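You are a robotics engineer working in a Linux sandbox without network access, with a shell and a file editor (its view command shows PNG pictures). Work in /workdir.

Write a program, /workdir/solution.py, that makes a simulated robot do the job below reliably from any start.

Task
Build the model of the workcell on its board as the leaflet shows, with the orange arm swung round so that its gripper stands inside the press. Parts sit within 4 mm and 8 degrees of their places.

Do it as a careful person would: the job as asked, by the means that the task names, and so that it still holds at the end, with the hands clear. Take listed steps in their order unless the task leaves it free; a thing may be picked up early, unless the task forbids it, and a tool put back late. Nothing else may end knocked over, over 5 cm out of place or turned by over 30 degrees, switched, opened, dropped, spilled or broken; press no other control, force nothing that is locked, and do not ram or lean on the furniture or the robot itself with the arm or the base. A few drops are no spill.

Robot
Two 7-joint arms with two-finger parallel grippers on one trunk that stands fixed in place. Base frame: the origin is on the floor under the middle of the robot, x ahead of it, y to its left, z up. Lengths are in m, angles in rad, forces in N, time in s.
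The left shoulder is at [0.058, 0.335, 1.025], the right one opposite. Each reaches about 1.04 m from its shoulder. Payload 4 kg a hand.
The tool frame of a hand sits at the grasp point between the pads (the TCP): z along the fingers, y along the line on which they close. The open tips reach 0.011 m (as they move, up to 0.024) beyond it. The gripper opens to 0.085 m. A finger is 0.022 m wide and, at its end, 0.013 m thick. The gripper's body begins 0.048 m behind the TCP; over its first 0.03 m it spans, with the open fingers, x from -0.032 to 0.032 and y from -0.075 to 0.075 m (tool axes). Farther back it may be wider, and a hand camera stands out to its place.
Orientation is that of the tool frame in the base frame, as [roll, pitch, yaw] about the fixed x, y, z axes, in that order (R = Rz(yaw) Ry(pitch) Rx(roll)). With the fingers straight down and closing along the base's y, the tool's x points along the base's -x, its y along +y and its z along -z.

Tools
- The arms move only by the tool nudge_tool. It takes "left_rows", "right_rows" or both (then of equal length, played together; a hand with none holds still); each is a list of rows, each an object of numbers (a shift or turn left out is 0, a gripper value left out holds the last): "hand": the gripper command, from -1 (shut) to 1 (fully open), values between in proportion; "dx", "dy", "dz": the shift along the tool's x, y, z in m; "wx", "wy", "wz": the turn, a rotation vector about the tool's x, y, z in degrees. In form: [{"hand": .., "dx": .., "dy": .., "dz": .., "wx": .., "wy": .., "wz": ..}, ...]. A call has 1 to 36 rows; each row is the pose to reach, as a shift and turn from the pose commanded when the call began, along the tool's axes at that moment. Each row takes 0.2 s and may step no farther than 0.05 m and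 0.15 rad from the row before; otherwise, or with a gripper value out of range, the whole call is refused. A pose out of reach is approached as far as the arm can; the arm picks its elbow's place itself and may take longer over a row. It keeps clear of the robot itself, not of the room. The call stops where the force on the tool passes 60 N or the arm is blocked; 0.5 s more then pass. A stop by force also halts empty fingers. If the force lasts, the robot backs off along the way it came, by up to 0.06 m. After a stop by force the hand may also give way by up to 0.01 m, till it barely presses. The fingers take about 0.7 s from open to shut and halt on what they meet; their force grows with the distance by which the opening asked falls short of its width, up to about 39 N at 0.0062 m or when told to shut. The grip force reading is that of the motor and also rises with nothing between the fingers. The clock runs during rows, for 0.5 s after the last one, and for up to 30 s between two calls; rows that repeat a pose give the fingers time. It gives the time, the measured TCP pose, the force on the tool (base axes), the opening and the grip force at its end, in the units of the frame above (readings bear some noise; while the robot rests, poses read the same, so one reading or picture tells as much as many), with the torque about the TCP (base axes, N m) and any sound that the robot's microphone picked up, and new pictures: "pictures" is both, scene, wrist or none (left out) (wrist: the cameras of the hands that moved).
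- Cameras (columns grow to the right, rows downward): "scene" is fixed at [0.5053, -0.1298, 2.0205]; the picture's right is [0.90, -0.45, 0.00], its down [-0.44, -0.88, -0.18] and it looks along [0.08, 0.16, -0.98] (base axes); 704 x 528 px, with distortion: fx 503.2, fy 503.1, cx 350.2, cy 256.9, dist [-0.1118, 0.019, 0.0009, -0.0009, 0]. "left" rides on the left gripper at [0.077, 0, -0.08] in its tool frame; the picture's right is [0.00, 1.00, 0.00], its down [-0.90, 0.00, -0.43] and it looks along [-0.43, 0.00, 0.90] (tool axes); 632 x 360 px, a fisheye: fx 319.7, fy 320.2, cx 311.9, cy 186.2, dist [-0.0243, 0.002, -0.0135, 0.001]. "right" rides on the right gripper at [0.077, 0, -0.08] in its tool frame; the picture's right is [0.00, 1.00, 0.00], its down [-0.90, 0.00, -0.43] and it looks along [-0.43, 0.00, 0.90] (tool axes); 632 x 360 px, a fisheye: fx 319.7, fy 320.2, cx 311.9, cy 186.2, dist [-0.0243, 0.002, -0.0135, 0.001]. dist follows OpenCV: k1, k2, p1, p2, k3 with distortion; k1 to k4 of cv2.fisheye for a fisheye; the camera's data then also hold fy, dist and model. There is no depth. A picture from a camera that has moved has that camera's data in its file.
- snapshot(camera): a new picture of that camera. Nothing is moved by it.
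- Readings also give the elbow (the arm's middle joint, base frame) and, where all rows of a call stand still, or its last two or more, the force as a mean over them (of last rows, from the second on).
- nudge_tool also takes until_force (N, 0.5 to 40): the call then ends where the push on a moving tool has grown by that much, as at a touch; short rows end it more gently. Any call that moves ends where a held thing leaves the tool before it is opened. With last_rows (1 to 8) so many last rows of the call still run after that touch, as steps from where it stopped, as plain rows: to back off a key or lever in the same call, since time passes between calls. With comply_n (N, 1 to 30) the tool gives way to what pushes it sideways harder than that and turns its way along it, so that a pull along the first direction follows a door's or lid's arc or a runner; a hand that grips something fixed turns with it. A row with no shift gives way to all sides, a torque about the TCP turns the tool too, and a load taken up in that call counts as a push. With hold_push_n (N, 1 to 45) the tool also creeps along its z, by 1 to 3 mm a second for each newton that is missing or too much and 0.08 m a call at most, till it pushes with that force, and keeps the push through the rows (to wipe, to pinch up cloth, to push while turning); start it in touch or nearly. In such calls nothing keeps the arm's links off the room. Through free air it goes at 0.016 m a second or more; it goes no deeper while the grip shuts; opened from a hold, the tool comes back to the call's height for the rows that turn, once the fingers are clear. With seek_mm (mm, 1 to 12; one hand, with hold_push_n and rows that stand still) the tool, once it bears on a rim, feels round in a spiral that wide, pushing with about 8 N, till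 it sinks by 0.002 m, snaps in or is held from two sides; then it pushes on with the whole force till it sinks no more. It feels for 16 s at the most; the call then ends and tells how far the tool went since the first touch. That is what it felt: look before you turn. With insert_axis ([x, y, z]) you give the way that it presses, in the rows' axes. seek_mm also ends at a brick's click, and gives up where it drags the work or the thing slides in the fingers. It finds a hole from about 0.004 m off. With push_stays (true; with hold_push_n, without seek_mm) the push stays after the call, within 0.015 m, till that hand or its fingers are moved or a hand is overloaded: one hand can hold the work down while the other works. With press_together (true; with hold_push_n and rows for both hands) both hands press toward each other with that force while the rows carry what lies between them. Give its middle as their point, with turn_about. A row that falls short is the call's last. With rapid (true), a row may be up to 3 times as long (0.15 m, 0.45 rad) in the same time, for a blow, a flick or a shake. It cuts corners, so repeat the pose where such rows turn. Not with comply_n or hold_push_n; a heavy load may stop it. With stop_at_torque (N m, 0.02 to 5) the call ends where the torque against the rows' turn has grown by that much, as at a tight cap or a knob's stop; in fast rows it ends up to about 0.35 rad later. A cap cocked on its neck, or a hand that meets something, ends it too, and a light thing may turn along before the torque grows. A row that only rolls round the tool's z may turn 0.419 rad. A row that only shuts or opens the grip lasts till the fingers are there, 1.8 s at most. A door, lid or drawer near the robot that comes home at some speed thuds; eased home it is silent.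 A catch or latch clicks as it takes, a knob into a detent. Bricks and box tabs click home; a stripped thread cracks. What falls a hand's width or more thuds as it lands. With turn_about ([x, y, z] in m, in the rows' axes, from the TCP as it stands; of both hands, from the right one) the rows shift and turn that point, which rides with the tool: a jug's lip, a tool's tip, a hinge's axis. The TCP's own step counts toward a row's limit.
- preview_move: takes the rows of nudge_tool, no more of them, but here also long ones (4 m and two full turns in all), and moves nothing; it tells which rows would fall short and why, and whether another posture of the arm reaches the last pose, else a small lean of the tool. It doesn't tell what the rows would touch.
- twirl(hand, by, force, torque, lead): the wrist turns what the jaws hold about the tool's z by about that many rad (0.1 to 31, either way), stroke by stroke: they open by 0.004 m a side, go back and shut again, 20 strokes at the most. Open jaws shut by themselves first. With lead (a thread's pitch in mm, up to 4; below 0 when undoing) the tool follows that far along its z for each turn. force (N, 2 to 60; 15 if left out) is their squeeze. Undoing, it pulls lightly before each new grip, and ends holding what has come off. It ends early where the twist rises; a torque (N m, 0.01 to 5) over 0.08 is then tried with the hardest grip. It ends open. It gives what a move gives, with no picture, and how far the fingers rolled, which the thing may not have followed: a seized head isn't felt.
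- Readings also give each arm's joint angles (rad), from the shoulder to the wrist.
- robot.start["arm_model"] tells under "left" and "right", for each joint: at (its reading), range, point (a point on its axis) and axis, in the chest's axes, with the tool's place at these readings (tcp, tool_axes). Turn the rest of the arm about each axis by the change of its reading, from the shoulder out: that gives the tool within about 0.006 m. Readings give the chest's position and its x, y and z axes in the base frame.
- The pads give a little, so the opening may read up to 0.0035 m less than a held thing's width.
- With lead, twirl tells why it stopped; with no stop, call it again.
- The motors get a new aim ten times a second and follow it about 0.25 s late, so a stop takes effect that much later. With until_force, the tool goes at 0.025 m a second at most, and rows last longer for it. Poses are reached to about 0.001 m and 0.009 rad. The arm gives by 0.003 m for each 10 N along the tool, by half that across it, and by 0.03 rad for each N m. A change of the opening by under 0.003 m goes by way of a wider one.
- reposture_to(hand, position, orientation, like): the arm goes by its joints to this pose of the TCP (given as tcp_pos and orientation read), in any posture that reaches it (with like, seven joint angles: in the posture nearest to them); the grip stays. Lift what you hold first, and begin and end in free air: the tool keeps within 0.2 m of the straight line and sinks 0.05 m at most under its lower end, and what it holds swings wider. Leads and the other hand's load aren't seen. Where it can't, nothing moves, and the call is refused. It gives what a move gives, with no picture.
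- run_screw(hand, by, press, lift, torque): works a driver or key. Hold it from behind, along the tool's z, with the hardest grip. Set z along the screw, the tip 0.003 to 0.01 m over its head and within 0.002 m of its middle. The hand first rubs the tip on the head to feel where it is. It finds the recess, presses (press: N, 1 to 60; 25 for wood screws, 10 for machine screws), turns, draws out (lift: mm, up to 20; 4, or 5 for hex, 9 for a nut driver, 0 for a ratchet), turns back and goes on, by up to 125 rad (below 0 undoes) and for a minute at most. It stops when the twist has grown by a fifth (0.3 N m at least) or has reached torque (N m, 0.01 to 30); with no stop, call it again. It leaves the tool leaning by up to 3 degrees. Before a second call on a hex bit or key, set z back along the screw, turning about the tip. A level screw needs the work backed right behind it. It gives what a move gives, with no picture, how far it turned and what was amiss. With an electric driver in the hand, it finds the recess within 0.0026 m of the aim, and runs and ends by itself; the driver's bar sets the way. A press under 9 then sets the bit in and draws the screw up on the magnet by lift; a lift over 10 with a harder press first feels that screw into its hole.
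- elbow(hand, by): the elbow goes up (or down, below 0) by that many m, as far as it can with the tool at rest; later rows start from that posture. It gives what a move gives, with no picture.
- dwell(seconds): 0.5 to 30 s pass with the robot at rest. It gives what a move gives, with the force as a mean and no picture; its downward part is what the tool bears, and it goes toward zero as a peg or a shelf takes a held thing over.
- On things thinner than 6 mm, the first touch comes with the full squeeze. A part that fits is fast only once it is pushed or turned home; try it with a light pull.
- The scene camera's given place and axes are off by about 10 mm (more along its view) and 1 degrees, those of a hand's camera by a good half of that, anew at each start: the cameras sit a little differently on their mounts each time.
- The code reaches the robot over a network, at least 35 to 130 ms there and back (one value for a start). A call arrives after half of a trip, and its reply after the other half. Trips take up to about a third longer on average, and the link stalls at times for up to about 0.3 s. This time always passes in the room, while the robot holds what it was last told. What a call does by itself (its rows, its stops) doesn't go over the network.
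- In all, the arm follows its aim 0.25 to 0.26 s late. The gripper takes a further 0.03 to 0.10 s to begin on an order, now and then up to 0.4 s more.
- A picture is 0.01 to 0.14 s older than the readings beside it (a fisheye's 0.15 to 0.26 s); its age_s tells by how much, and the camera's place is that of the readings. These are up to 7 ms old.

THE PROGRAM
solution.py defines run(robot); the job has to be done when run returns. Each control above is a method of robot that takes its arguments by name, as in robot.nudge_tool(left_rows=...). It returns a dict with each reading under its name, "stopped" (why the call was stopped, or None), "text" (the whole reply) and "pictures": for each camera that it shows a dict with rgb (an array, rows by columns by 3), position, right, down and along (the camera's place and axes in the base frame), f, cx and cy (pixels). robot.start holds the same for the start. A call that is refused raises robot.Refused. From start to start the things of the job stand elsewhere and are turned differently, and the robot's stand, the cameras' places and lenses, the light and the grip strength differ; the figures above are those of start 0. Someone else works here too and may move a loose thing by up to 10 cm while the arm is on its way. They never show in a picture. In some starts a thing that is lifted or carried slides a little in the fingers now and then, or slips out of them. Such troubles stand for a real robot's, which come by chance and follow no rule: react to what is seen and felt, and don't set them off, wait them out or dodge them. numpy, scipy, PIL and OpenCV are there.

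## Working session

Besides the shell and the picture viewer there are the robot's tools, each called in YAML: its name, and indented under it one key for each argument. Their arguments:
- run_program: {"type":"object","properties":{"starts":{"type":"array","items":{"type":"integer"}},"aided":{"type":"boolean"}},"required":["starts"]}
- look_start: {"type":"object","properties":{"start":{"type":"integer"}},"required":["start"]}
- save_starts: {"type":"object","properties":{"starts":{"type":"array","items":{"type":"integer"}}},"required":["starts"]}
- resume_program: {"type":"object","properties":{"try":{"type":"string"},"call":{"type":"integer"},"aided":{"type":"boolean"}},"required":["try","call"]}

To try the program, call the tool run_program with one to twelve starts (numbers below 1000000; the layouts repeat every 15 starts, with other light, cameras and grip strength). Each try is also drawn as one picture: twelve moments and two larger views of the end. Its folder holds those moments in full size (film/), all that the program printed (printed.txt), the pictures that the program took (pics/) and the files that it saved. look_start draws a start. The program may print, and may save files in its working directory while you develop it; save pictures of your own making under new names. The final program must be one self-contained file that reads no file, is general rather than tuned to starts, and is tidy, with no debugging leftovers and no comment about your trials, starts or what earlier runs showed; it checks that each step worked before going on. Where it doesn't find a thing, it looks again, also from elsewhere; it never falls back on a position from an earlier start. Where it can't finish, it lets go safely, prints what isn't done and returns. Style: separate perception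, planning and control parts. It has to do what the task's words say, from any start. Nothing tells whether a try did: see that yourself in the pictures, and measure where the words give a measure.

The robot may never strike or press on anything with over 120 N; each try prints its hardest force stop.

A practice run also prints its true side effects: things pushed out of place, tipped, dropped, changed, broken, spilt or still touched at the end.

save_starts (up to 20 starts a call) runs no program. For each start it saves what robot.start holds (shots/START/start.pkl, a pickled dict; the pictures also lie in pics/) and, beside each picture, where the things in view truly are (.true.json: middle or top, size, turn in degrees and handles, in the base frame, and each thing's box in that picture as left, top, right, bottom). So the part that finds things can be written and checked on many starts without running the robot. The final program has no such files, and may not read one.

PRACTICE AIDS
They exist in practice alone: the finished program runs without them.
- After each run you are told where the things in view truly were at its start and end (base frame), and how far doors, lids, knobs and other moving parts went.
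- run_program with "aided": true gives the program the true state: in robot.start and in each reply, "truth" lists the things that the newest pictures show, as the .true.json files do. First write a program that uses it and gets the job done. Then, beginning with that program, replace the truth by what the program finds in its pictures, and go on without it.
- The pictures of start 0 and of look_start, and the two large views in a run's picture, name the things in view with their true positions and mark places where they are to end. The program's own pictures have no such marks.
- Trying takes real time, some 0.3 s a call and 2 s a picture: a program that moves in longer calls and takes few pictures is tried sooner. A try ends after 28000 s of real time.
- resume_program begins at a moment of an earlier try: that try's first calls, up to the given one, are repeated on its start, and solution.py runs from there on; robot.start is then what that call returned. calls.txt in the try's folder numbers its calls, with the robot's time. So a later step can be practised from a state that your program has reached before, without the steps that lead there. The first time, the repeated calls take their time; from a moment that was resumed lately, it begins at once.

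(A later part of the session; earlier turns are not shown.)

```bash
cd /workdir && cat src/00_head.py src/10_shapes.py
```

```text
"""Builds the workcell model on its layout board, step by step as the leaflet shows.

The file has four parts: the shapes of the things, perception, planning and control.
Poses are 4 x 4 matrices in the base frame, in metres; shapes are written down in millimetres.
"""
import collections
import contextlib
import copy
import functools
import heapq
import itertools
from dataclasses import dataclass

import cv2
import numpy as np
from scipy.ndimage import maximum_filter
from scipy.optimize import least_squares
from scipy.spatial import ConvexHull, KDTree
from scipy.spatial.transform import Rotation

MM = 0.001
UP = np.array([0.0, 0.0, 1.0])
BENCH = np.array([[0.45, -0.55, 0.68], [1.08, 0.72, 0.82]])  # the space before the robot that is searched


def frame(position=(0, 0, 0), yaw=0.0, rotation=None):
    """A pose from a position, a turn about z in degrees and a rotation that precedes that turn."""
    pose = np.eye(4)
    c, s = np.cos(np.radians(yaw)), np.sin(np.radians(yaw))
    pose[:2, :2] = [[c, -s], [s, c]]
    if rotation is not None:
        pose[:3, :3] = pose[:3, :3] @ rotation
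    pose[:3, 3] = position
    return pose


def spin(vector):
    return Rotation.from_rotvec(vector).as_matrix()


def turn_of(rotation):
    return Rotation.from_matrix(rotation[:3, :3]).as_rotvec()


def inverse(pose):
    return frame(-pose[:3, 3] @ pose[:3, :3], rotation=pose[:3, :3].T)


def apply(pose, points):
    return np.asarray(points, float) @ pose[:3, :3].T + pose[:3, 3]


def shifted(pose, shift):
    return frame(pose[:3, 3] + shift, rotation=pose[:3, :3])


def moved(pose, step, pivot):
    """The pose after a shift step[:3] and a turn step[3:] about the pivot."""
    rotation = spin(step[3:])
    return frame(pivot + step[:3] + rotation @ (pose[:3, 3] - pivot), rotation=rotation @ pose[:3, :3])


def turned(pose, degrees, pivot):
    """The pose after a turn about the upright through the pivot."""
    return moved(pose, np.r_[0, 0, 0, np.radians(degrees) * UP], pivot)


def step_between(start, end):
    """Shift of the origin and rotation vector that lead from one pose to the other."""
    return np.r_[end[:3, 3] - start[:3, 3], turn_of(end[:3, :3] @ start[:3, :3].T)]


def yaw_of(pose):
    return np.degrees(np.arctan2(pose[1, 0] - pose[0, 1], pose[0, 0] + pose[1, 1]))


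def tilt_of(pose):
    return np.degrees(np.arccos(np.clip(pose[2, 2], -1, 1)))


def wrap(degrees):
    return (degrees + 180) % 360 - 180


def unit(vectors):
    return vectors / np.maximum(np.linalg.norm(vectors, axis=-1, keepdims=True), 1e-12)


def attitude(heading, swing=(0, 0, 0)):
    """The tool's rotation: fingers down, the camera's side turned to a heading, then swung by a rotation vector."""
    return spin(swing) @ frame(yaw=heading)[:3, :3] @ np.diag([1.0, -1, -1])


def leaning(heading, lean):
    """The attitude with the fingers leaned toward the camera's side."""
    return attitude(heading, -np.radians(lean) * frame(yaw=heading)[:3, 1])


def heading_and_swing(pose):
    """Undoes attitude."""
    axis = np.cross(-UP, pose[:3, 2])
    swing = unit(axis) * np.arctan2(np.linalg.norm(axis), -pose[2, 2])
    side = spin(-swing) @ pose[:3, 0]
    return np.degrees(np.arctan2(side[1], side[0])), swing
# ======================================================================================
# Shapes
# ======================================================================================

NOTHING, BOARD, POCKET, BLACK, SLATE, GREY, STEEL, WHITE, CREAM, ORANGE, BLUE, YELLOW, BARS, HOSE, PRINT = range(15)

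# The ranges of log brightness, log red to green and log blue to green, each beside that of the bench's wood.
COLOURS = {
    BOARD: ((-0.2, 0.3), (-0.19, -0.11), (0.15, 0.27)), POCKET: ((-1.2, -0.3), (-0.21, -0.08), (0.15, 0.35)),
    BLACK: ((-2.0, -0.7), (-0.2, -0.02), (0.08, 0.35)), SLATE: ((-1.5, -0.2), (-0.2, -0.04), (0.12, 0.35)),
    GREY: ((-0.7, 0.4), (-0.2, -0.07), (0.14, 0.32)), STEEL: ((-0.6, 0.6), (-0.22, -0.06), (0.13, 0.33)),
    WHITE: ((0.2, 0.7), (-0.2, -0.1), (0.2, 0.32)), CREAM: ((-0.5, 0.5), (-0.15, -0.06), (-0.03, 0.13)),
    ORANGE: ((-1.3, 0.1), (0.22, 0.9), (-0.8, 0.0)), BLUE: ((-1.0, 0.1), (-0.7, -0.3), (0.55, 1.0)),
    YELLOW: ((-0.7, 0.4), (-0.08, 0.14), (-1.5, -0.35)), BARS: ((-1.8, -0.4), (-0.18, 0.06), (-0.1, 0.3)),
    HOSE: ((-2.0, -0.3), (-0.2, -0.05), (0.12, 0.35)), PRINT: ((-0.6, 0.7), (-0.2, -0.08), (0.14, 0.3))}

# Where two materials meet: 1 if the second is sure to be the brighter in blue, -1 if the first is.
RISES = np.zeros((PRINT + 1, PRINT + 1))
RISES[[YELLOW, POCKET, BOARD, HOSE], [BOARD, BOARD, WHITE, STEEL]] = 1
RISES -= RISES.T


class Solid:
    """A convex body of one material, given by its corners in mm."""

    def __init__(self, corners, material, smooth=False, crisp=True):
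        self.corners = np.asarray(corners, float) * MM
        self.material, self.smooth, self.crisp = material, smooth, crisp
        hull = ConvexHull(self.corners)
        planes, face = np.unique(hull.equations.round(6) + 0.0, axis=0, return_inverse=True)
        self.normals, self.offsets = planes[:, :3], -planes[:, 3]
        self.triangles = self.corners[hull.simplices]
        self.triangle_normals = hull.equations[:, :3]
        face = face.ravel()
        self.edges = [self.corners[np.delete(hull.simplices[i], k)]
                      for i, others in enumerate(hull.neighbors) for k, j in enumerate(others)
                      if i < j and self.normals[face[i]] @ self.normals[face[j]] < 0.9999]

    def depth(self, points):
        """Roughly how far the points lie outside; below zero inside."""
        return (points @ self.normals.T - self.offsets).max(1)

    def crossing(self, origin, rays):
        """Where the rays go in and out, and by which faces."""
        along = rays @ self.normals.T
        reach = (self.offsets - self.normals @ origin) / np.where(np.abs(along) < 1e-12, 1e-12, along)
        enter, leave = np.where(along <= -1e-12, reach, -np.inf), np.where(along > -1e-12, reach, np.inf)
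        first, last, rows = enter.argmax(1), leave.argmin(1), np.arange(len(rays))
        return enter[rows, first], leave[rows, last], first, last


def box(xs, ys, zs, material, **how):
    """A box; a single number stands for a span that is centred on zero."""
    spans = [(-span / 2, span / 2) if np.isscalar(span) else span for span in (xs, ys, zs)]
    return Solid(list(itertools.product(*spans)), material, **how)


def block(x, y, size_x, size_y, zs, material, **how):
    return box((x - size_x / 2, x + size_x / 2), (y - size_y / 2, y + size_y / 2), zs, material, **how)


def disc(a, b, radius):
    count = 24 if radius > 6 else 12
    angles = (np.arange(count) + 0.5) * 2 * np.pi / count
    radius = radius * 2 / (1 + np.cos(np.pi / count))
    return np.c_[a + radius * np.cos(angles), b + radius * np.sin(angles)]


def post(x, y, radius, zs, material, **how):
    return Solid([(a, b, z) for a, b in disc(x, y, radius) for z in zs], material, smooth=True, **how)


def slab(profile, width, material, **how):
    """An outline in the x-z plane, drawn out along y."""
    return Solid([(x, y, z) for x, z in profile for y in (-width / 2, width / 2)], material, **how)


def strip(start, end, width, zs, material):
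    """A level bar between two points whose ends are cut along y."""
    return Solid([(x, y + side, z) for x, y in (start, end) for side in (-width / 2, width / 2) for z in zs], material)


def both(*values):
    """The values with every choice of signs."""
    return list(itertools.product(*[(-value, value) for value in values]))


class Shape:
    """A union of solids, less some hollows."""

    def __init__(self, solids, hollows=(), spacing=1.5):
        self.solids, self.hollows = solids, hollows
        self.corners = np.vstack([solid.corners for solid in solids])
        self.low, self.high = self.corners.min(0), self.corners.max(0)
        self.middle = (self.low + self.high) / 2
        self.radius = np.linalg.norm(self.corners - self.middle, axis=1).max()
        if spacing:
            self._sample_edges(spacing * MM)
            self._sample_faces(max(3 * MM, 1.5 * spacing * MM))
            self.points = np.vstack([self.face_points, self.edge_points])

    def depth(self, points):
        depth = np.min([solid.depth(points) for solid in self.solids], axis=0)
        return np.max([depth] + [-hollow.depth(points) for hollow in self.hollows], axis=0)

    def _sample_edges(self, spacing):
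        points, tangents = [], []
        for solid in [*self.solids, *self.hollows]:
            for start, end in solid.edges if solid.crisp else ():
                count = max(1, int(np.linalg.norm(end - start) / spacing))
                points.append(start + (end - start) * ((np.arange(count) + 0.5) / count)[:, None])
                tangents.append(np.tile(unit(end - start), (count, 1)))
        points, tangents = np.vstack(points), np.vstack(tangents)
        keep = np.abs(self.depth(points)) < 0.1 * MM
        keep &= np.min([solid.depth(points) for solid in self.solids], axis=0) > -0.1 * MM
        self.edge_points, self.edge_tangents = points[keep], tangents[keep]

    def _sample_faces(self, spacing):
        random = np.random.default_rng(0)
        found = []
        for solid, sign in [(solid, 1) for solid in self.solids] + [(hollow, -1) for hollow in self.hollows]:
            sides = solid.triangles[:, 1:] - solid.triangles[:, :1]
            areas = np.linalg.norm(np.cross(sides[:, 0], sides[:, 1]), axis=1) / 2
            which = random.choice(len(areas), int(4 * areas.sum() / spacing ** 2) + 4, p=areas / areas.sum())
            points = np.einsum("ij,ijk->ik", random.dirichlet(np.ones(3), len(which)), solid.triangles[which])
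            found.append(np.c_[points, sign * solid.triangle_normals[which], np.full(len(which), solid.material)])
        found = np.vstack(found)
        outside = self.depth(found[:, :3] + found[:, 3:6] * 0.2 * MM) > 0
        found = found[outside & (self.depth(found[:, :3] - found[:, 3:6] * 0.2 * MM) < 0)]
        found = found[np.unique(np.floor(found[:, :3] / spacing + 0.37), axis=0, return_index=True)[1]]
        self.face_points, self.face_normals, self.face_materials = found[:, :3], found[:, 3:6], found[:, 6].astype(int)

    def laid(self, down):
        """The pose with a given direction down, the lowest corner on the level z = 0 and the centre over the origin."""
        rotation = Rotation.align_vectors([-UP], [down])[0].as_matrix()
        return frame(np.r_[-rotation[:2] @ self.face_points.mean(0), (self.corners @ down).max()], rotation=rotation)

    def rests(self):
        """The poses in which the shape can lie on a level surface at the origin, upright first."""
        rests = [np.eye(4)]
        for down in np.unique(ConvexHull(self.corners).equations.round(5), axis=0)[:, :3]:
            pose = self.laid(down)
            corners = apply(pose, self.corners)
            foot = ConvexHull(corners[corners[:, 2] < 0.3 * MM, :2])
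            steady = -foot.equations[:, 2].max() > 0.2 * apply(pose, self.face_points.mean(0))[2]
            if steady and all(rest[2, :3] @ down > -0.98 for rest in rests):
                rests.append(pose)
        return rests

    def cast(self, pose, origin, rays):
        """For unit rays from one origin: distance, normal, material and smoothness of the first hit."""
        origin, rays = apply(inverse(pose), origin), rays @ pose[:3, :3]
        distance, normal = np.full(len(rays), np.inf), np.zeros((len(rays), 3))
        material, smooth = np.zeros(len(rays), int), np.zeros(len(rays), bool)
        offset = self.middle - origin
        near = np.flatnonzero(offset @ offset - (rays @ offset) ** 2 < self.radius ** 2)
        hollows = [hollow.crossing(origin, rays[near]) for hollow in self.hollows]
        for solid in self.solids if len(near) else ():
            enter, leave, face, _ = solid.crossing(origin, rays[near])
            facing, stuff = solid.normals[face], np.full(len(near), solid.material)
            for hollow, (start, end, _, wall) in zip(self.hollows, hollows):
                through = (start <= enter + 1e-6) & (enter < end)
                enter = np.where(through, end, enter)
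                facing[through], stuff[through] = -hollow.normals[wall[through]], hollow.material
            hit = (enter > 0) & (enter < leave - 1e-6) & (enter < distance[near])
            rows = near[hit]
            distance[rows], normal[rows], material[rows], smooth[rows] = enter[hit], facing[hit], stuff[hit], solid.smooth
        return distance, normal @ pose[:3, :3].T, material, smooth


# The board's frame lies in its top face. Each part's frame lies in its underside, on the axis
# of the foot or socket by which it is fitted, and is parallel to the board's in the finished model.
BOARD_THICKNESS, POCKET_DEPTH, POCKET_PLAY, PAINT = 14, 8, 1.7, (-0.5, 0.02)
POCKETS = {"conveyor": (158, 0, 42, 180), "vat": (-128, 62, 50, 60), "press": (-128, -45, 54, 76),
           "left fence": (-35, 95, 90, 14), "right fence": (70, 95, 90, 14), "pedestal": (35, -45, 44, 44)}

SHAPES = {
    "board": Shape(
        [box(400, 230, (-BOARD_THICKNESS, 0), BOARD), box((-55, 95), (-109.7, -94.8), PAINT, WHITE),
         block(121, -8, 2, 162, PAINT, YELLOW)] + [block(18.5, y, 207, 2, PAINT, YELLOW) for y in (-89, 73)],
        [block(x, y, a + POCKET_PLAY, b + POCKET_PLAY, (-POCKET_DEPTH, 0), POCKET)
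         for x, y, a, b in POCKETS.values()], spacing=3),
    "conveyor": Shape(
        [box(42, 180, (0, 3), BLACK), box(41.6, 180, (41, 49), STEEL), box(37.4, 181, (46, 49.6), BLUE)]
        + [block(x, y, 5.8, 6, (3, 41), STEEL) for x in (-17.9, 17.9) for y in (-79, 0, 79)]
        + [block(x, y, 13, 14, (49.6, 53.3), WHITE) for x, y in both(9, 38.4) + both(9, 58.4)], spacing=2),
    "vat": Shape([slab([(x, z) for x in (-24.9, 24.9) for z in (0, 88)] + [(-10, 98), (10, 98)], 59.6, GREY)],
                 spacing=2),
    "press": Shape(
        [box(53.8, 75.9, (0, 22.5), BLACK), box(49.6, 71.7, (22.5, 55), CREAM), box(43.2, 47, (55, 70.5), STEEL)]
        + [post(x, y, 4, (55, 112), STEEL) for x, y in both(20, 31)]
        + [post(x, y, 2.5, (112, 121), STEEL) for x, y in both(20, 31)], spacing=2),
    "fence": Shape(
        [box(89.6, 14, (0, 16), BLACK), box(80, 4, (94.5, 98), BLACK), box(80, 4, (56, 60.5), BLACK),
         box(80, 4, (16, 28.5), BLACK), box(80, 1.5, (28.5, 94.5), BARS, crisp=False)]
        + [block(x, 0, 5, 5, (16, 99.6), YELLOW) for x in (-42.5, 42.5)]),
    "pedestal": Shape([box(43.8, 43.8, (0, 21), SLATE), post(0, 0, 4.9, (21, 42.5), STEEL)]),
    "arm": Shape(
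        [post(0, 0, 18.9, (0, 21.8), ORANGE), slab(disc(3.2, 31.5, 9.7), 25.8, ORANGE, smooth=True),
         slab(disc(3.2, 31.5, 5.6), 29.2, SLATE, smooth=True),
         slab([(-8, 21.8), (12.3, 21.8), (12.3, 33.9), (-6.4, 57.6), (-23.5, 57.6), (-23.5, 52)], 17.5, ORANGE),
         block(-15, 0, 7.3, 7.3, (57.6, 74.7), STEEL)], spacing=1.2),
    "forearm": Shape(
        [box(21.4, 19.3, (0, 16.5), ORANGE), box((10.7, 23.5), 13.1, (1.6, 14.4), SLATE),
         slab([(-10.7, 0), (-10.7, 14.8), (-68, 12.2), (-68, 0)], 14.3, ORANGE),
         slab(disc(-72.5, 8, 7.5), 17.6, ORANGE, smooth=True), box((-102, -72.5), 13.4, (0, 4.2), ORANGE),
         block(-93, 0, 7.1, 7.1, (4.2, 16.8), STEEL)],
        [box(8.8, 8.8, (0, 16.5), ORANGE)], spacing=1.2),
    "gripper": Shape(
        [box(17.5, 17.5, (0, 12.5), STEEL), box((-33, -8.75), 11.5, (0, 8.4), STEEL),
         box((-77, -33), 35.3, (0, 9), STEEL)]
        + [post(x, y, 2.9, (9, 9.4), BLUE) for x, side in ((-68.7, 6), (-45.5, 13)) for y in (-side, side)]
        + [strip((-36, 5.1 * side), (x, y * side), 1.9, (9, 10.6), HOSE)
           for x, y in ((-66, 6), (-14, 2.2)) for side in (-1, 1)],
        [box(9.8, 9.8, (0, 12.5), STEEL)], spacing=1.2),
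    "crown": Shape([box(53.8, 79.9, (0, 19.6), CREAM)], [box(25.6, 53.4, (12.6, 19.6), CREAM)]),
    "cabinet": Shape([box(23.6, 51.5, (0, 39.5), GREY)]),
    "leaflet": Shape([Solid([(x, y + back, z) for x in (-210, 210) for y, z in ((-96, 0), (57, 265))
                             for back in (0, 4)], PRINT)], spacing=4),
}


@dataclass
class Joint:
    """How a part is fitted: on which other part, where (mm), and how deep it goes in or on (mm)."""
    base: str
    place: tuple
    depth: float


# The parts in the order of the leaflet's steps.
JOINTS = {
    **{name: Joint("board", (*POCKETS[name][:2], -POCKET_DEPTH), POCKET_DEPTH)
       for name in ("conveyor", "press", "vat", "right fence", "left fence", "pedestal")},
    "arm": Joint("pedestal", (0, 0, 21), 21.5),
    "forearm": Joint("arm", (-15, 0, 57.6), 17.1),
    "gripper": Joint("forearm", (-93, 0, 4.2), 12.6),
    "crown": Joint("press", (0, 0, 112), 9),
    "cabinet": Joint("crown", (0, 0, 12.6), 7)}

# The parts of the orange arm, and how each comes to hang in the play of its socket.
SAGS = {name: frame(np.array(shift) * MM, rotation=spin([0, -np.radians(droop), 0]))
        for name, shift, droop in (("arm", (0, 0, 0), 0), ("forearm", (-1.3, 0, 1.2), 3), ("gripper", (0, 0, -0.8), 2))}

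# The turn about z, in degrees, after which a kind of thing is the same again.
PERIODS = {"conveyor": 180, "vat": 180, "press": 180, "fence": 180, "pedestal": 90, "arm": 360, "forearm": 360,
           "gripper": 360, "crown": 180, "cabinet": 180, "leaflet": 360}


def kind_of(name):
    return name.split()[-1]


def shape_of(name):
    return SHAPES[kind_of(name)]


def fingertip(gap):
    """How far the fingertips reach beyond the TCP at an opening."""
    return 0.011 + 0.0545 * (np.sqrt(1 - ((gap / 2 - 0.0044) / 0.0572) ** 2) - 0.746)


def hand_boxes(gap):
    """The hand in its tool frame as rows of lowest and highest corners; fingers first."""
    half, tip = gap / 2 / MM, fingertip(gap) / MM
    paired = [(-11.5, half, tip - 40, 11.5, half + 13.5, tip),
              (-16, half + 1, tip - 60, 16, half + 35, tip - 38),
              (-20, max(half - 4, 0), -70, 20, half + 22, tip - 52),
              (-9, 60, -92, 9, 78, -33)]
    single = [(-32, -38, -100, 32, 38, -48), (-20, -75, -95, 20, 75, -70), (-42, -42, -350, 42, 42, -95),
              (35, -22, -122, 100, 22, -80), (35, -48, -172, 92, 48, -138), (-60, -22, -124, -30, 22, -80)]
    rows = [row for x0, y0, z0, x1, y1, z1 in paired
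            for row in ((x0, y0, z0, x1, y1, z1), (x0, -y1, z0, x1, -y0, z1))]
    return np.array(rows + single).reshape(-1, 2, 3) * MM


@functools.cache
def hand_shape(gap):
    return Shape([box(*corners.T / MM, BLACK) for corners in hand_boxes(gap)], spacing=0)
```

```bash
cd /workdir && cat src/20_see.py src/25_search.py
```

```text
# ======================================================================================
# Perception
# ======================================================================================

BEVEL = 0.9 * MM


def log_colours(rgb):
    return np.log(rgb + 6) @ np.array([[0, 1, 0], [1, -1, -1], [0, 0, 1]], np.float32)


class View:
    """One picture of a hand's fisheye camera, with the poses of tool and camera and the bench's colour in it."""

    def __init__(self, picture, tool, gap, pose, wood):
        self.rgb = np.asarray(picture["rgb"])
        self.focal = np.array([picture["f"], picture.get("fy", picture["f"])])
        self.centre = np.array([picture["cx"], picture["cy"]])
        self.bend = np.asarray(picture["dist"], float)
        self.tool, self.gap, self.pose, self.wood = tool, gap, pose, wood
        self.smooth = cv2.GaussianBlur(self.rgb.astype(np.float32), (0, 0), 0.6)
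        self.soft = cv2.GaussianBlur(self.smooth, (0, 0), 0.8)
        self.free, self.likenesses = self._unblocked(), {}

    def project(self, points, pose=None):
        local = apply(inverse(self.pose if pose is None else pose), points)
        side = np.hypot(local[..., 0], local[..., 1]) + 1e-12
        angle = np.minimum(np.arctan2(side, local[..., 2]), 1.3)
        square = angle ** 2
        k1, k2, k3, k4 = self.bend[:4]
        scale = angle * (1 + square * (k1 + square * (k2 + square * (k3 + square * k4)))) / side
        return local[..., :2] * scale[..., None] * self.focal + self.centre

    def _unblocked(self):
        """The pixels that show the room: neither the fingers nor the dark corners."""
        height, width = self.rgb.shape[:2]
        free = np.zeros((height, width), np.uint8)
        cv2.circle(free, tuple(int(c) for c in self.centre), int(self.focal[0] * 0.98), 1, -1)
        free[:4], free[-4:], free[:, :4], free[:, -4:] = 0, 0, 0, 0
        for low, high in hand_boxes(self.gap)[:8]:
            corners = np.array(list(itertools.product(*[np.linspace(a, b, 4) for a, b in zip(low, high)])))
            outline = cv2.convexHull(self.project(apply(self.tool, corners)).round().astype(np.int32))
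            cv2.fillConvexPoly(free, outline, 0)
            cv2.polylines(free, [outline], True, 0, 5)
        return free.astype(bool)

    def colours(self, points):
        """The colours that the picture shows at some points, in the terms of COLOURS."""
        return log_colours(self.lookup(self.smooth, self.project(points)))

    def likeness(self, material):
        """From 0 to 1, how much each pixel looks like the material."""
        if material not in self.likenesses:
            low, high = np.transpose(COLOURS[material])
            colours = log_colours(self.smooth) - self.wood
            excess = (colours - np.clip(colours, low, high)) / [0.15, 0.04, 0.05]
            self.likenesses[material] = np.exp(-0.5 * (excess ** 2).sum(2)).astype(np.float32)
        return self.likenesses[material]

    @staticmethod
    def lookup(image, pixels):
        columns = np.clip(pixels[..., 0] + 0.5, 0, image.shape[1] - 1).astype(int)
        return image[np.clip(pixels[..., 1] + 0.5, 0, image.shape[0] - 1).astype(int), columns]

    def hidden(self, points, others):
        """Which points lie behind the fingers or other things, or outside the picture."""
        hidden = ~self.lookup(self.free, self.project(points))
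        rays = points - self.pose[:3, 3]
        for shape, pose in others:
            hidden |= shape.cast(pose, self.pose[:3, 3], unit(rays))[0] < np.linalg.norm(rays, axis=1) - MM
        return hidden


class Edges:
    """Points on edges as a view should show them, each with the direction across its edge in the picture."""

    def __init__(self, view, points, sideways, trust, rise=0):
        self.view, self.points, self.sideways, self.trust = view, points, sideways, trust
        self.rise, self.pixels = rise * np.ones(len(points)), view.project(points)
        along = view.project(points + np.cross(sideways, unit(points - view.pose[:3, 3])) * 0.1 * MM) - self.pixels
        self.across = unit(along[:, ::-1] * [-1, 1])
        self.across *= np.sign(((view.project(points + sideways * 0.1 * MM) - self.pixels) * self.across).sum(1))[:, None]

    def match(self, reach):
        """How far across each point the picture has its edge (pixels), and a weight for that."""
        steps = np.arange(-reach - 1, reach + 1.01, 0.5)
        if not len(self.points):
            return np.zeros(0), np.zeros(0)
        along = self.across[:, ::-1] * [1, -1]
        line = self.pixels[:, None] + self.across[:, None] * steps[:, None]
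        profile = 0
        for side in (-1, 0, 1):
            spots = (line + side * along[:, None]).astype(np.float32)
            profile = profile + cv2.remap(self.view.smooth, spots[..., 0], spots[..., 1], cv2.INTER_CUBIC) / 3
        slope = profile[:, 2:] - profile[:, :-2]
        strength = np.sqrt((slope ** 2).mean(2)) * (slope[..., 2] * self.rise[:, None] >= 0)
        before, here, after = strength[:, :-2], strength[:, 1:-1], strength[:, 2:]
        merit = np.where((here >= before) & (here > after), here, 0) * np.exp(-0.5 * (steps[2:-2] / reach) ** 2)
        rows, best = np.arange(len(merit)), merit.argmax(1)
        before, here, after = before[rows, best], here[rows, best], after[rows, best]
        offset = steps[2:-2][best] + 0.25 * (after - before) / np.maximum(2 * here - before - after, 1e-6)
        weight = np.clip((here - 2.5) / 8, 0, 1) * (merit[rows, best] > 0) * self.trust
        return np.where(weight > 0, offset, 0), weight

    def motion(self, pivot):
        """Pixels across the edges for each unit of shift, and of turn about the pivot."""
        shift = np.stack([((self.view.project(self.points + 1e-5 * axis) - self.pixels) * self.across).sum(1)
                          for axis in np.eye(3)], axis=1) / 1e-5
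        return np.c_[shift, np.cross(self.points - pivot, shift)]


def edges_of(view, shape, pose, others=(), lone=True):
    """The edges of a shape that a view should show; if lone, only those with no other edge close beside them."""
    eye, points = view.pose[:3, 3], apply(pose, shape.edge_points)
    keep = view.lookup(view.free, view.project(points))
    points, tangents = points[keep], shape.edge_tangents[keep] @ pose[:3, :3].T
    reach, rays = np.linalg.norm(points - eye, axis=1), unit(points - eye)
    sideways = np.cross(rays, tangents)
    good, sideways = np.linalg.norm(sideways, axis=1) > 0.3, unit(sideways)
    probes = unit(rays + sideways * (np.array([-2.4, -0.4, 0.4, 2.4]) / view.focal[0])[:, None, None])
    distance, normal, material, smooth = [
        values.reshape(4, len(points), *values.shape[1:]) for values in shape.cast(pose, eye, probes.reshape(-1, 3))]
    distance = np.minimum(distance, 9.0)

    def differ(a, b):
        bent = (normal[a] * normal[b]).sum(1) < np.where(smooth[a] & smooth[b], 0.3, 0.9)
        spot = probes[b] * distance[b, :, None] - probes[a] * distance[a, :, None]
        apart = np.abs((spot * normal[a]).sum(1)) > 3 * MM
        return (material[a] != material[b]) | ((material[a] != NOTHING) & (bent | apart))

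    good &= differ(1, 2) & (np.abs(np.minimum(distance[1], distance[2]) - reach) < 1.5 * MM)
    if lone:
        good &= ~differ(0, 1) & ~differ(2, 3)
    for side in (-4, 4):
        good[good] = ~view.hidden(points[good] + sideways[good] * (side * reach[good] / view.focal[0])[:, None], others)
    # Edges are rounded and lit from above, so the line between a top and a side shows a little down the side.
    crease = (np.abs(distance[1:3] - reach) < 3 * MM).all(0) & (((normal[2] - normal[1]) * sideways).sum(1) > 0.2)
    upper = np.where(normal[1][:, 2:] > normal[2][:, 2:], normal[1], normal[2])
    points = points - BEVEL * upper * (crease * np.abs(normal[1][:, 2] - normal[2][:, 2]))[:, None]
    rise = RISES[material[1], material[2]]
    return Edges(view, points[good], sideways[good], np.where(crease, 0.5, 1.0)[good], rise[good])


def solve(rows, offsets, weights, stiffness, pull, scale):
    """Robust least squares with a prior. Gives the step and its information matrix."""
    step = np.zeros(rows.shape[1])
    for width in (3, 2, 1.4, 1, 1, 1):
        trust = weights / (1 + ((offsets - rows @ step) / (scale * width)) ** 2) ** 2 / (2 * scale) ** 2
        information = rows.T @ (rows * trust[:, None]) + stiffness
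        step = np.linalg.solve(information, rows.T @ (offsets * trust) + stiffness @ pull)
    return step, information


def slack(shift, turn, axes=np.eye(3)):
    """The stiffness of a prior with these spreads (mm, degrees) along and about the given axes."""
    stiffness = np.zeros((6, 6))
    stiffness[:3, :3] = axes @ np.diag(1 / (np.ones(3) * shift * MM) ** 2) @ axes.T
    stiffness[3:, 3:] = axes @ np.diag(1 / np.radians(np.ones(3) * turn) ** 2) @ axes.T
    return stiffness


class Fit:
    """A fitted pose, which of its edge points were found in place, and the pose's spread."""

    def __init__(self, pose, found, information):
        self.pose, self.found, self.count = pose, found, len(found)
        self.support, self.evidence = found.sum() / max(self.count, 1), 2 * found.sum() - self.count
        self.spread = np.sqrt(np.diag(np.linalg.inv(information)))


def fit_edges(edges_at, pose, expected, stiffness, reaches):
    """Moves a pose till its edges, which a function lists view by view, lie on those in the pictures."""
    for reach in reaches:
        by_view = edges_at(pose)
        offsets, weights = np.hstack([edges.match(reach) for edges in by_view])
        rows = np.vstack([edges.motion(pose[:3, 3]) for edges in by_view])
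        scale = reach / 4 + 0.3 * (len(by_view) > 1)
        step, information = solve(rows, offsets, weights, stiffness, step_between(pose, expected), scale)
        pose = moved(pose, step, pose[:3, 3])
    return Fit(pose, (np.abs(offsets - rows @ step) < 0.3 + scale) & (weights > 0.1), information)


def fit_pose(views, shape, pose, stiffness, others=(), reaches=(5, 3, 2, 2)):
    return fit_edges(lambda now: [edges_of(view, shape, now, others) for view in views], pose, pose, stiffness, reaches)


def colour_share(views, shape, pose, others=()):
    """How well the pictures show the shape's colours where it would be, from 0 to 1."""
    some = slice(None, None, 1 + len(shape.face_points) // 1000)
    points, normals = apply(pose, shape.face_points[some]), shape.face_normals[some] @ pose[:3, :3].T
    values = [np.zeros(1)]
    for view in views:
        eye = view.pose[:3, 3]
        rays = unit(points - eye)
        seen = np.flatnonzero((normals * rays).sum(1) < -0.25)
        seen = seen[shape.cast(pose, eye, rays[seen])[0] > np.linalg.norm(points[seen] - eye, axis=1) - MM]
        seen = seen[~view.hidden(points[seen], others)]
        pixels, materials = view.project(points[seen]), shape.face_materials[some][seen]
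        values += [view.lookup(view.likeness(material), pixels[materials == material]) for material in set(materials)]
    return np.concatenate(values).mean()


class Stencil:
    """A shape as it looks from straight above: its edges, and spots on its top faces."""

    def __init__(self, shape, rest, ceiling=np.inf):
        self.rest = rest
        eye = apply(rest, shape.middle) + 5 * UP

        def tops(points):
            rays = unit(points - eye)
            distance, _, material, _ = shape.cast(rest, eye, rays)
            return eye[2] + rays[:, 2] * np.minimum(distance, 9.0), material

        points = apply(rest, shape.edge_points)
        across = np.cross(UP, shape.edge_tangents @ rest[:3, :3].T)
        level = np.linalg.norm(across, axis=1) > 0.5
        points, across = points[level], unit(across[level])
        (left, one), (right, other) = tops(points + across * MM), tops(points - across * MM)
        keep = (np.abs(np.maximum(left, right) - points[:, 2]) < 2 * MM) & (points[:, 2] < ceiling)
        keep &= (np.abs(left - right) > 3 * MM) | (one != other)
        keep = self._some(np.flatnonzero(keep), 70)
        self.edges, self.bearings = points[keep], np.arctan2(across[keep, 1], across[keep, 0])
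        points = apply(rest, shape.face_points)
        keep = points[:, 2] < ceiling
        for aside in np.array([(1, 0, 0), (-1, 0, 0), (0, 1, 0), (0, -1, 0)]) * 1.2 * MM:
            height, material = tops(points + aside)
            keep &= (np.abs(height - points[:, 2]) < 2.5 * MM) & (material == shape.face_materials)
        keep = self._some(np.flatnonzero(keep), 40)
        self.spots, self.materials = points[keep], shape.face_materials[keep]
        self.radius = np.linalg.norm(self.edges[:, :2], axis=1).max()

    @staticmethod
    def _some(rows, count):
        return np.random.default_rng(0).permutation(rows)[:count]


# The ways in which a thing may be on the bench: upright, in any steady pose, on top of another, or propped up.
STANDING, LYING, PERCHED, LEANING = range(4)
FALLEN = (LYING, PERCHED, LEANING)


@functools.cache
def stencils(kind, way=STANDING):
    """Stencils of a kind of thing: upright, in each of its steady poses, or in slanting poses of all sorts."""
    shape = SHAPES[kind]
    if way == STANDING:
        return [Stencil(shape, np.eye(4), ceiling=0.13)]
    if way != LEANING:
        return [Stencil(shape, rest) for rest in shape.rests]
    downs = [spin(np.radians(around) * UP) @ spin([0, tilt, 0]) @ -UP for tilt in np.radians(np.arange(15, 180, 15))
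             for around in np.linspace(0, 360, 4 * round(6 * np.sin(tilt)), endpoint=False) if around < PERIODS[kind]]
    return [Stencil(shape, shape.laid(down)) for down in downs]


class Relief:
    """What some views show on level planes over a patch of the table, for sliding stencils across."""

    STOREY, MESH = 4 * MM, 6

    def __init__(self, views, low, high, margin, cell=2 * MM):
        self.views, self.cell, self.border, self.layers = views, cell, int(margin / cell) + 2, {}
        self.low, self.size = np.asarray(low), ((np.asarray(high) - low) / cell).astype(int) + 1
        meshes = np.indices((self.size + 2 * self.border) // self.MESH + 1).transpose(1, 2, 0)
        self.nodes = self.low + cell * ((meshes + 0.5) * self.MESH - 0.5 - self.border)

    def _pixels(self, view, height):
        """Where a view shows the cells at a height; worked out at the nodes of a coarser mesh."""
        pixels = view.project(np.dstack([self.nodes, np.full(self.nodes.shape[:2], height)]))
        return cv2.resize(pixels.astype(np.float32), None, fx=self.MESH, fy=self.MESH)

    def layer(self, height, material=None):
        """The mean over the views of how much a plane looks like a material, or else of its edges' directions."""
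        key = (round(height / self.STOREY), material)
        if key not in self.layers:
            total, count = 0, 0
            for view in self.views:
                pixels = self._pixels(view, key[0] * self.STOREY)
                seen = cv2.remap(view.free.astype(np.float32), pixels, None, cv2.INTER_NEAREST)
                if material is None:
                    flat = cv2.remap(view.soft, pixels, None, cv2.INTER_LINEAR)
                    dx, dy = [cv2.Sobel(flat, cv2.CV_32F, *order, scale=0.25) for order in ((0, 1), (1, 0))]
                    xx, yy, xy = [(a * b).mean(2) for a, b in ((dx, dx), (dy, dy), (dx, dy))]
                    value = np.stack([xx - yy, 2 * xy]) / (xx + yy + 12 ** 2)
                else:
                    value = cv2.remap(view.likeness(material), pixels, None, cv2.INTER_LINEAR)[None]
                total, count = total + value * seen, count + seen
            mean = (total / np.maximum(count, min(1.5, len(self.views)))).astype(np.float32)
            self.layers[key] = [cv2.GaussianBlur(plane, (0, 0), 0.8) for plane in mean]
        return self.layers[key]

    def _scores(self, stencil, height, yaws, colour):
        """Yields a pose and the stencil's scores all over the patch, for one turn after the other."""
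        planes = [self.layer(height + z)[part] for part in (0, 1) for z in stencil.edges[:, 2]]
        if colour:
            planes += [self.layer(height + z, stuff)[0] for z, stuff in zip(stencil.spots[:, 2], stencil.materials)]
        points, (rows, columns) = np.vstack([stencil.edges, stencil.edges, stencil.spots]), self.size.tolist()
        for yaw in yaws:
            pose, bearings = frame(height * UP, yaw), 2 * (stencil.bearings + np.radians(yaw))
            weights = np.r_[np.cos(bearings) / len(bearings), np.sin(bearings) / len(bearings),
                            np.full(len(stencil.spots), colour) / len(stencil.spots)]
            corners = np.round(apply(pose, points)[:, :2] / self.cell).astype(int) + self.border
            scores = np.zeros(self.size, np.float32)
            for plane, weight, (i, j) in zip(planes, weights.tolist(), corners.tolist()):
                cv2.scaleAdd(plane[i:i + rows, j:j + columns], weight, scores, scores)
            yield pose, scores

    def search(self, stencil, heights, yaws, colour=0.0):
        """Yields (score, pose) for a stencil that stands at one of the heights, the best place first."""
        poses, best, which = [], np.full(self.size, -np.inf, np.float32), np.zeros(self.size, int)
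        for height in heights:
            for pose, scores in self._scores(stencil, height, yaws, colour):
                which[scores > best], best = len(poses), np.maximum(best, scores)
                poses.append(pose)
        peaks = np.argwhere(best == maximum_filter(best, 7))
        for i, j in peaks[np.argsort(-best[tuple(peaks.T)])[:100]]:
            place = [*(self.low + self.cell * np.array([i, j])), 0]
            yield best[i, j], shifted(poses[which[i, j]], place) @ stencil.rest


def find_board(view, guess=None):
    """The board's pose as one view has it, near a guess or anywhere on the bench; None if it is not there."""
    stencil = stencils("board")[0]
    if guess is None:
        relief = Relief([view], *BENCH[:, :2], stencil.radius, 5 * MM)
        _, guess = next(relief.search(stencil, np.arange(*BENCH[:, 2], 0.016), np.arange(0, 360, 3)))
    relief = Relief([view], guess[:2, 3] - 0.04, guess[:2, 3] + 0.04, stencil.radius, 3 * MM)
    _, pose = next(relief.search(stencil, guess[2, 3] + np.arange(-3, 4) * 0.008, yaw_of(guess) + np.arange(-3, 4)))
    fit = fit_pose([view], SHAPES["board"], pose, slack(10, 2), reaches=(8, 6, 4, 3, 2, 2))
    return fit if fit.support > 0.6 and fit.count > 120 else None


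def wood_colour(views, board):
    """The colour that a camera gives to the bench around the board."""
    spots = np.mgrid[-0.4:0.4:0.01, -0.3:0.3:0.01, :1].reshape(3, -1).T
    spots = apply(board, spots[SHAPES["board"].depth(spots) > 0.02] - BOARD_THICKNESS * MM * UP)
    spots = spots[spots[:, 0] > apply(board, SHAPES["board"].corners)[:, 0].min()]
    return np.median(np.vstack([view.colours(spots[~view.hidden(spots, ())]) for view in views]), axis=0)


def calibrate(sightings, mounts):
    """The board's pose and the cameras' places on the hands that agree best with (side, view, fit) sightings."""
    sides, first = list(mounts), sightings[0][2].pose

    def unpack(x):
        return (frame(first[:3, 3] + x[:3], yaw_of(first) + np.degrees(x[3])),
                {side: mounts[side] @ frame(part[:3], rotation=spin(part[3:]))
                 for side, part in zip(sides, x[4:].reshape(-1, 6))})

    def errors(x):
        board, found = unpack(x)
        rows = [x[4:] / np.tile([8, 8, 8, 15, 15, 15], len(sides)) / MM]
        for side, view, fit in sightings:
            step = step_between(view.tool @ found[side] @ inverse(view.pose) @ fit.pose, board)
            rows.append(step / np.hypot(np.array([0.7, 0.7, 0.6, 2, 2, 1.7]) * MM, 3 * fit.spread))
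        return np.concatenate(rows)

    return unpack(least_squares(errors, np.zeros(4 + 6 * len(sides)), loss="soft_l1", f_scale=2, x_scale=MM).x)
```

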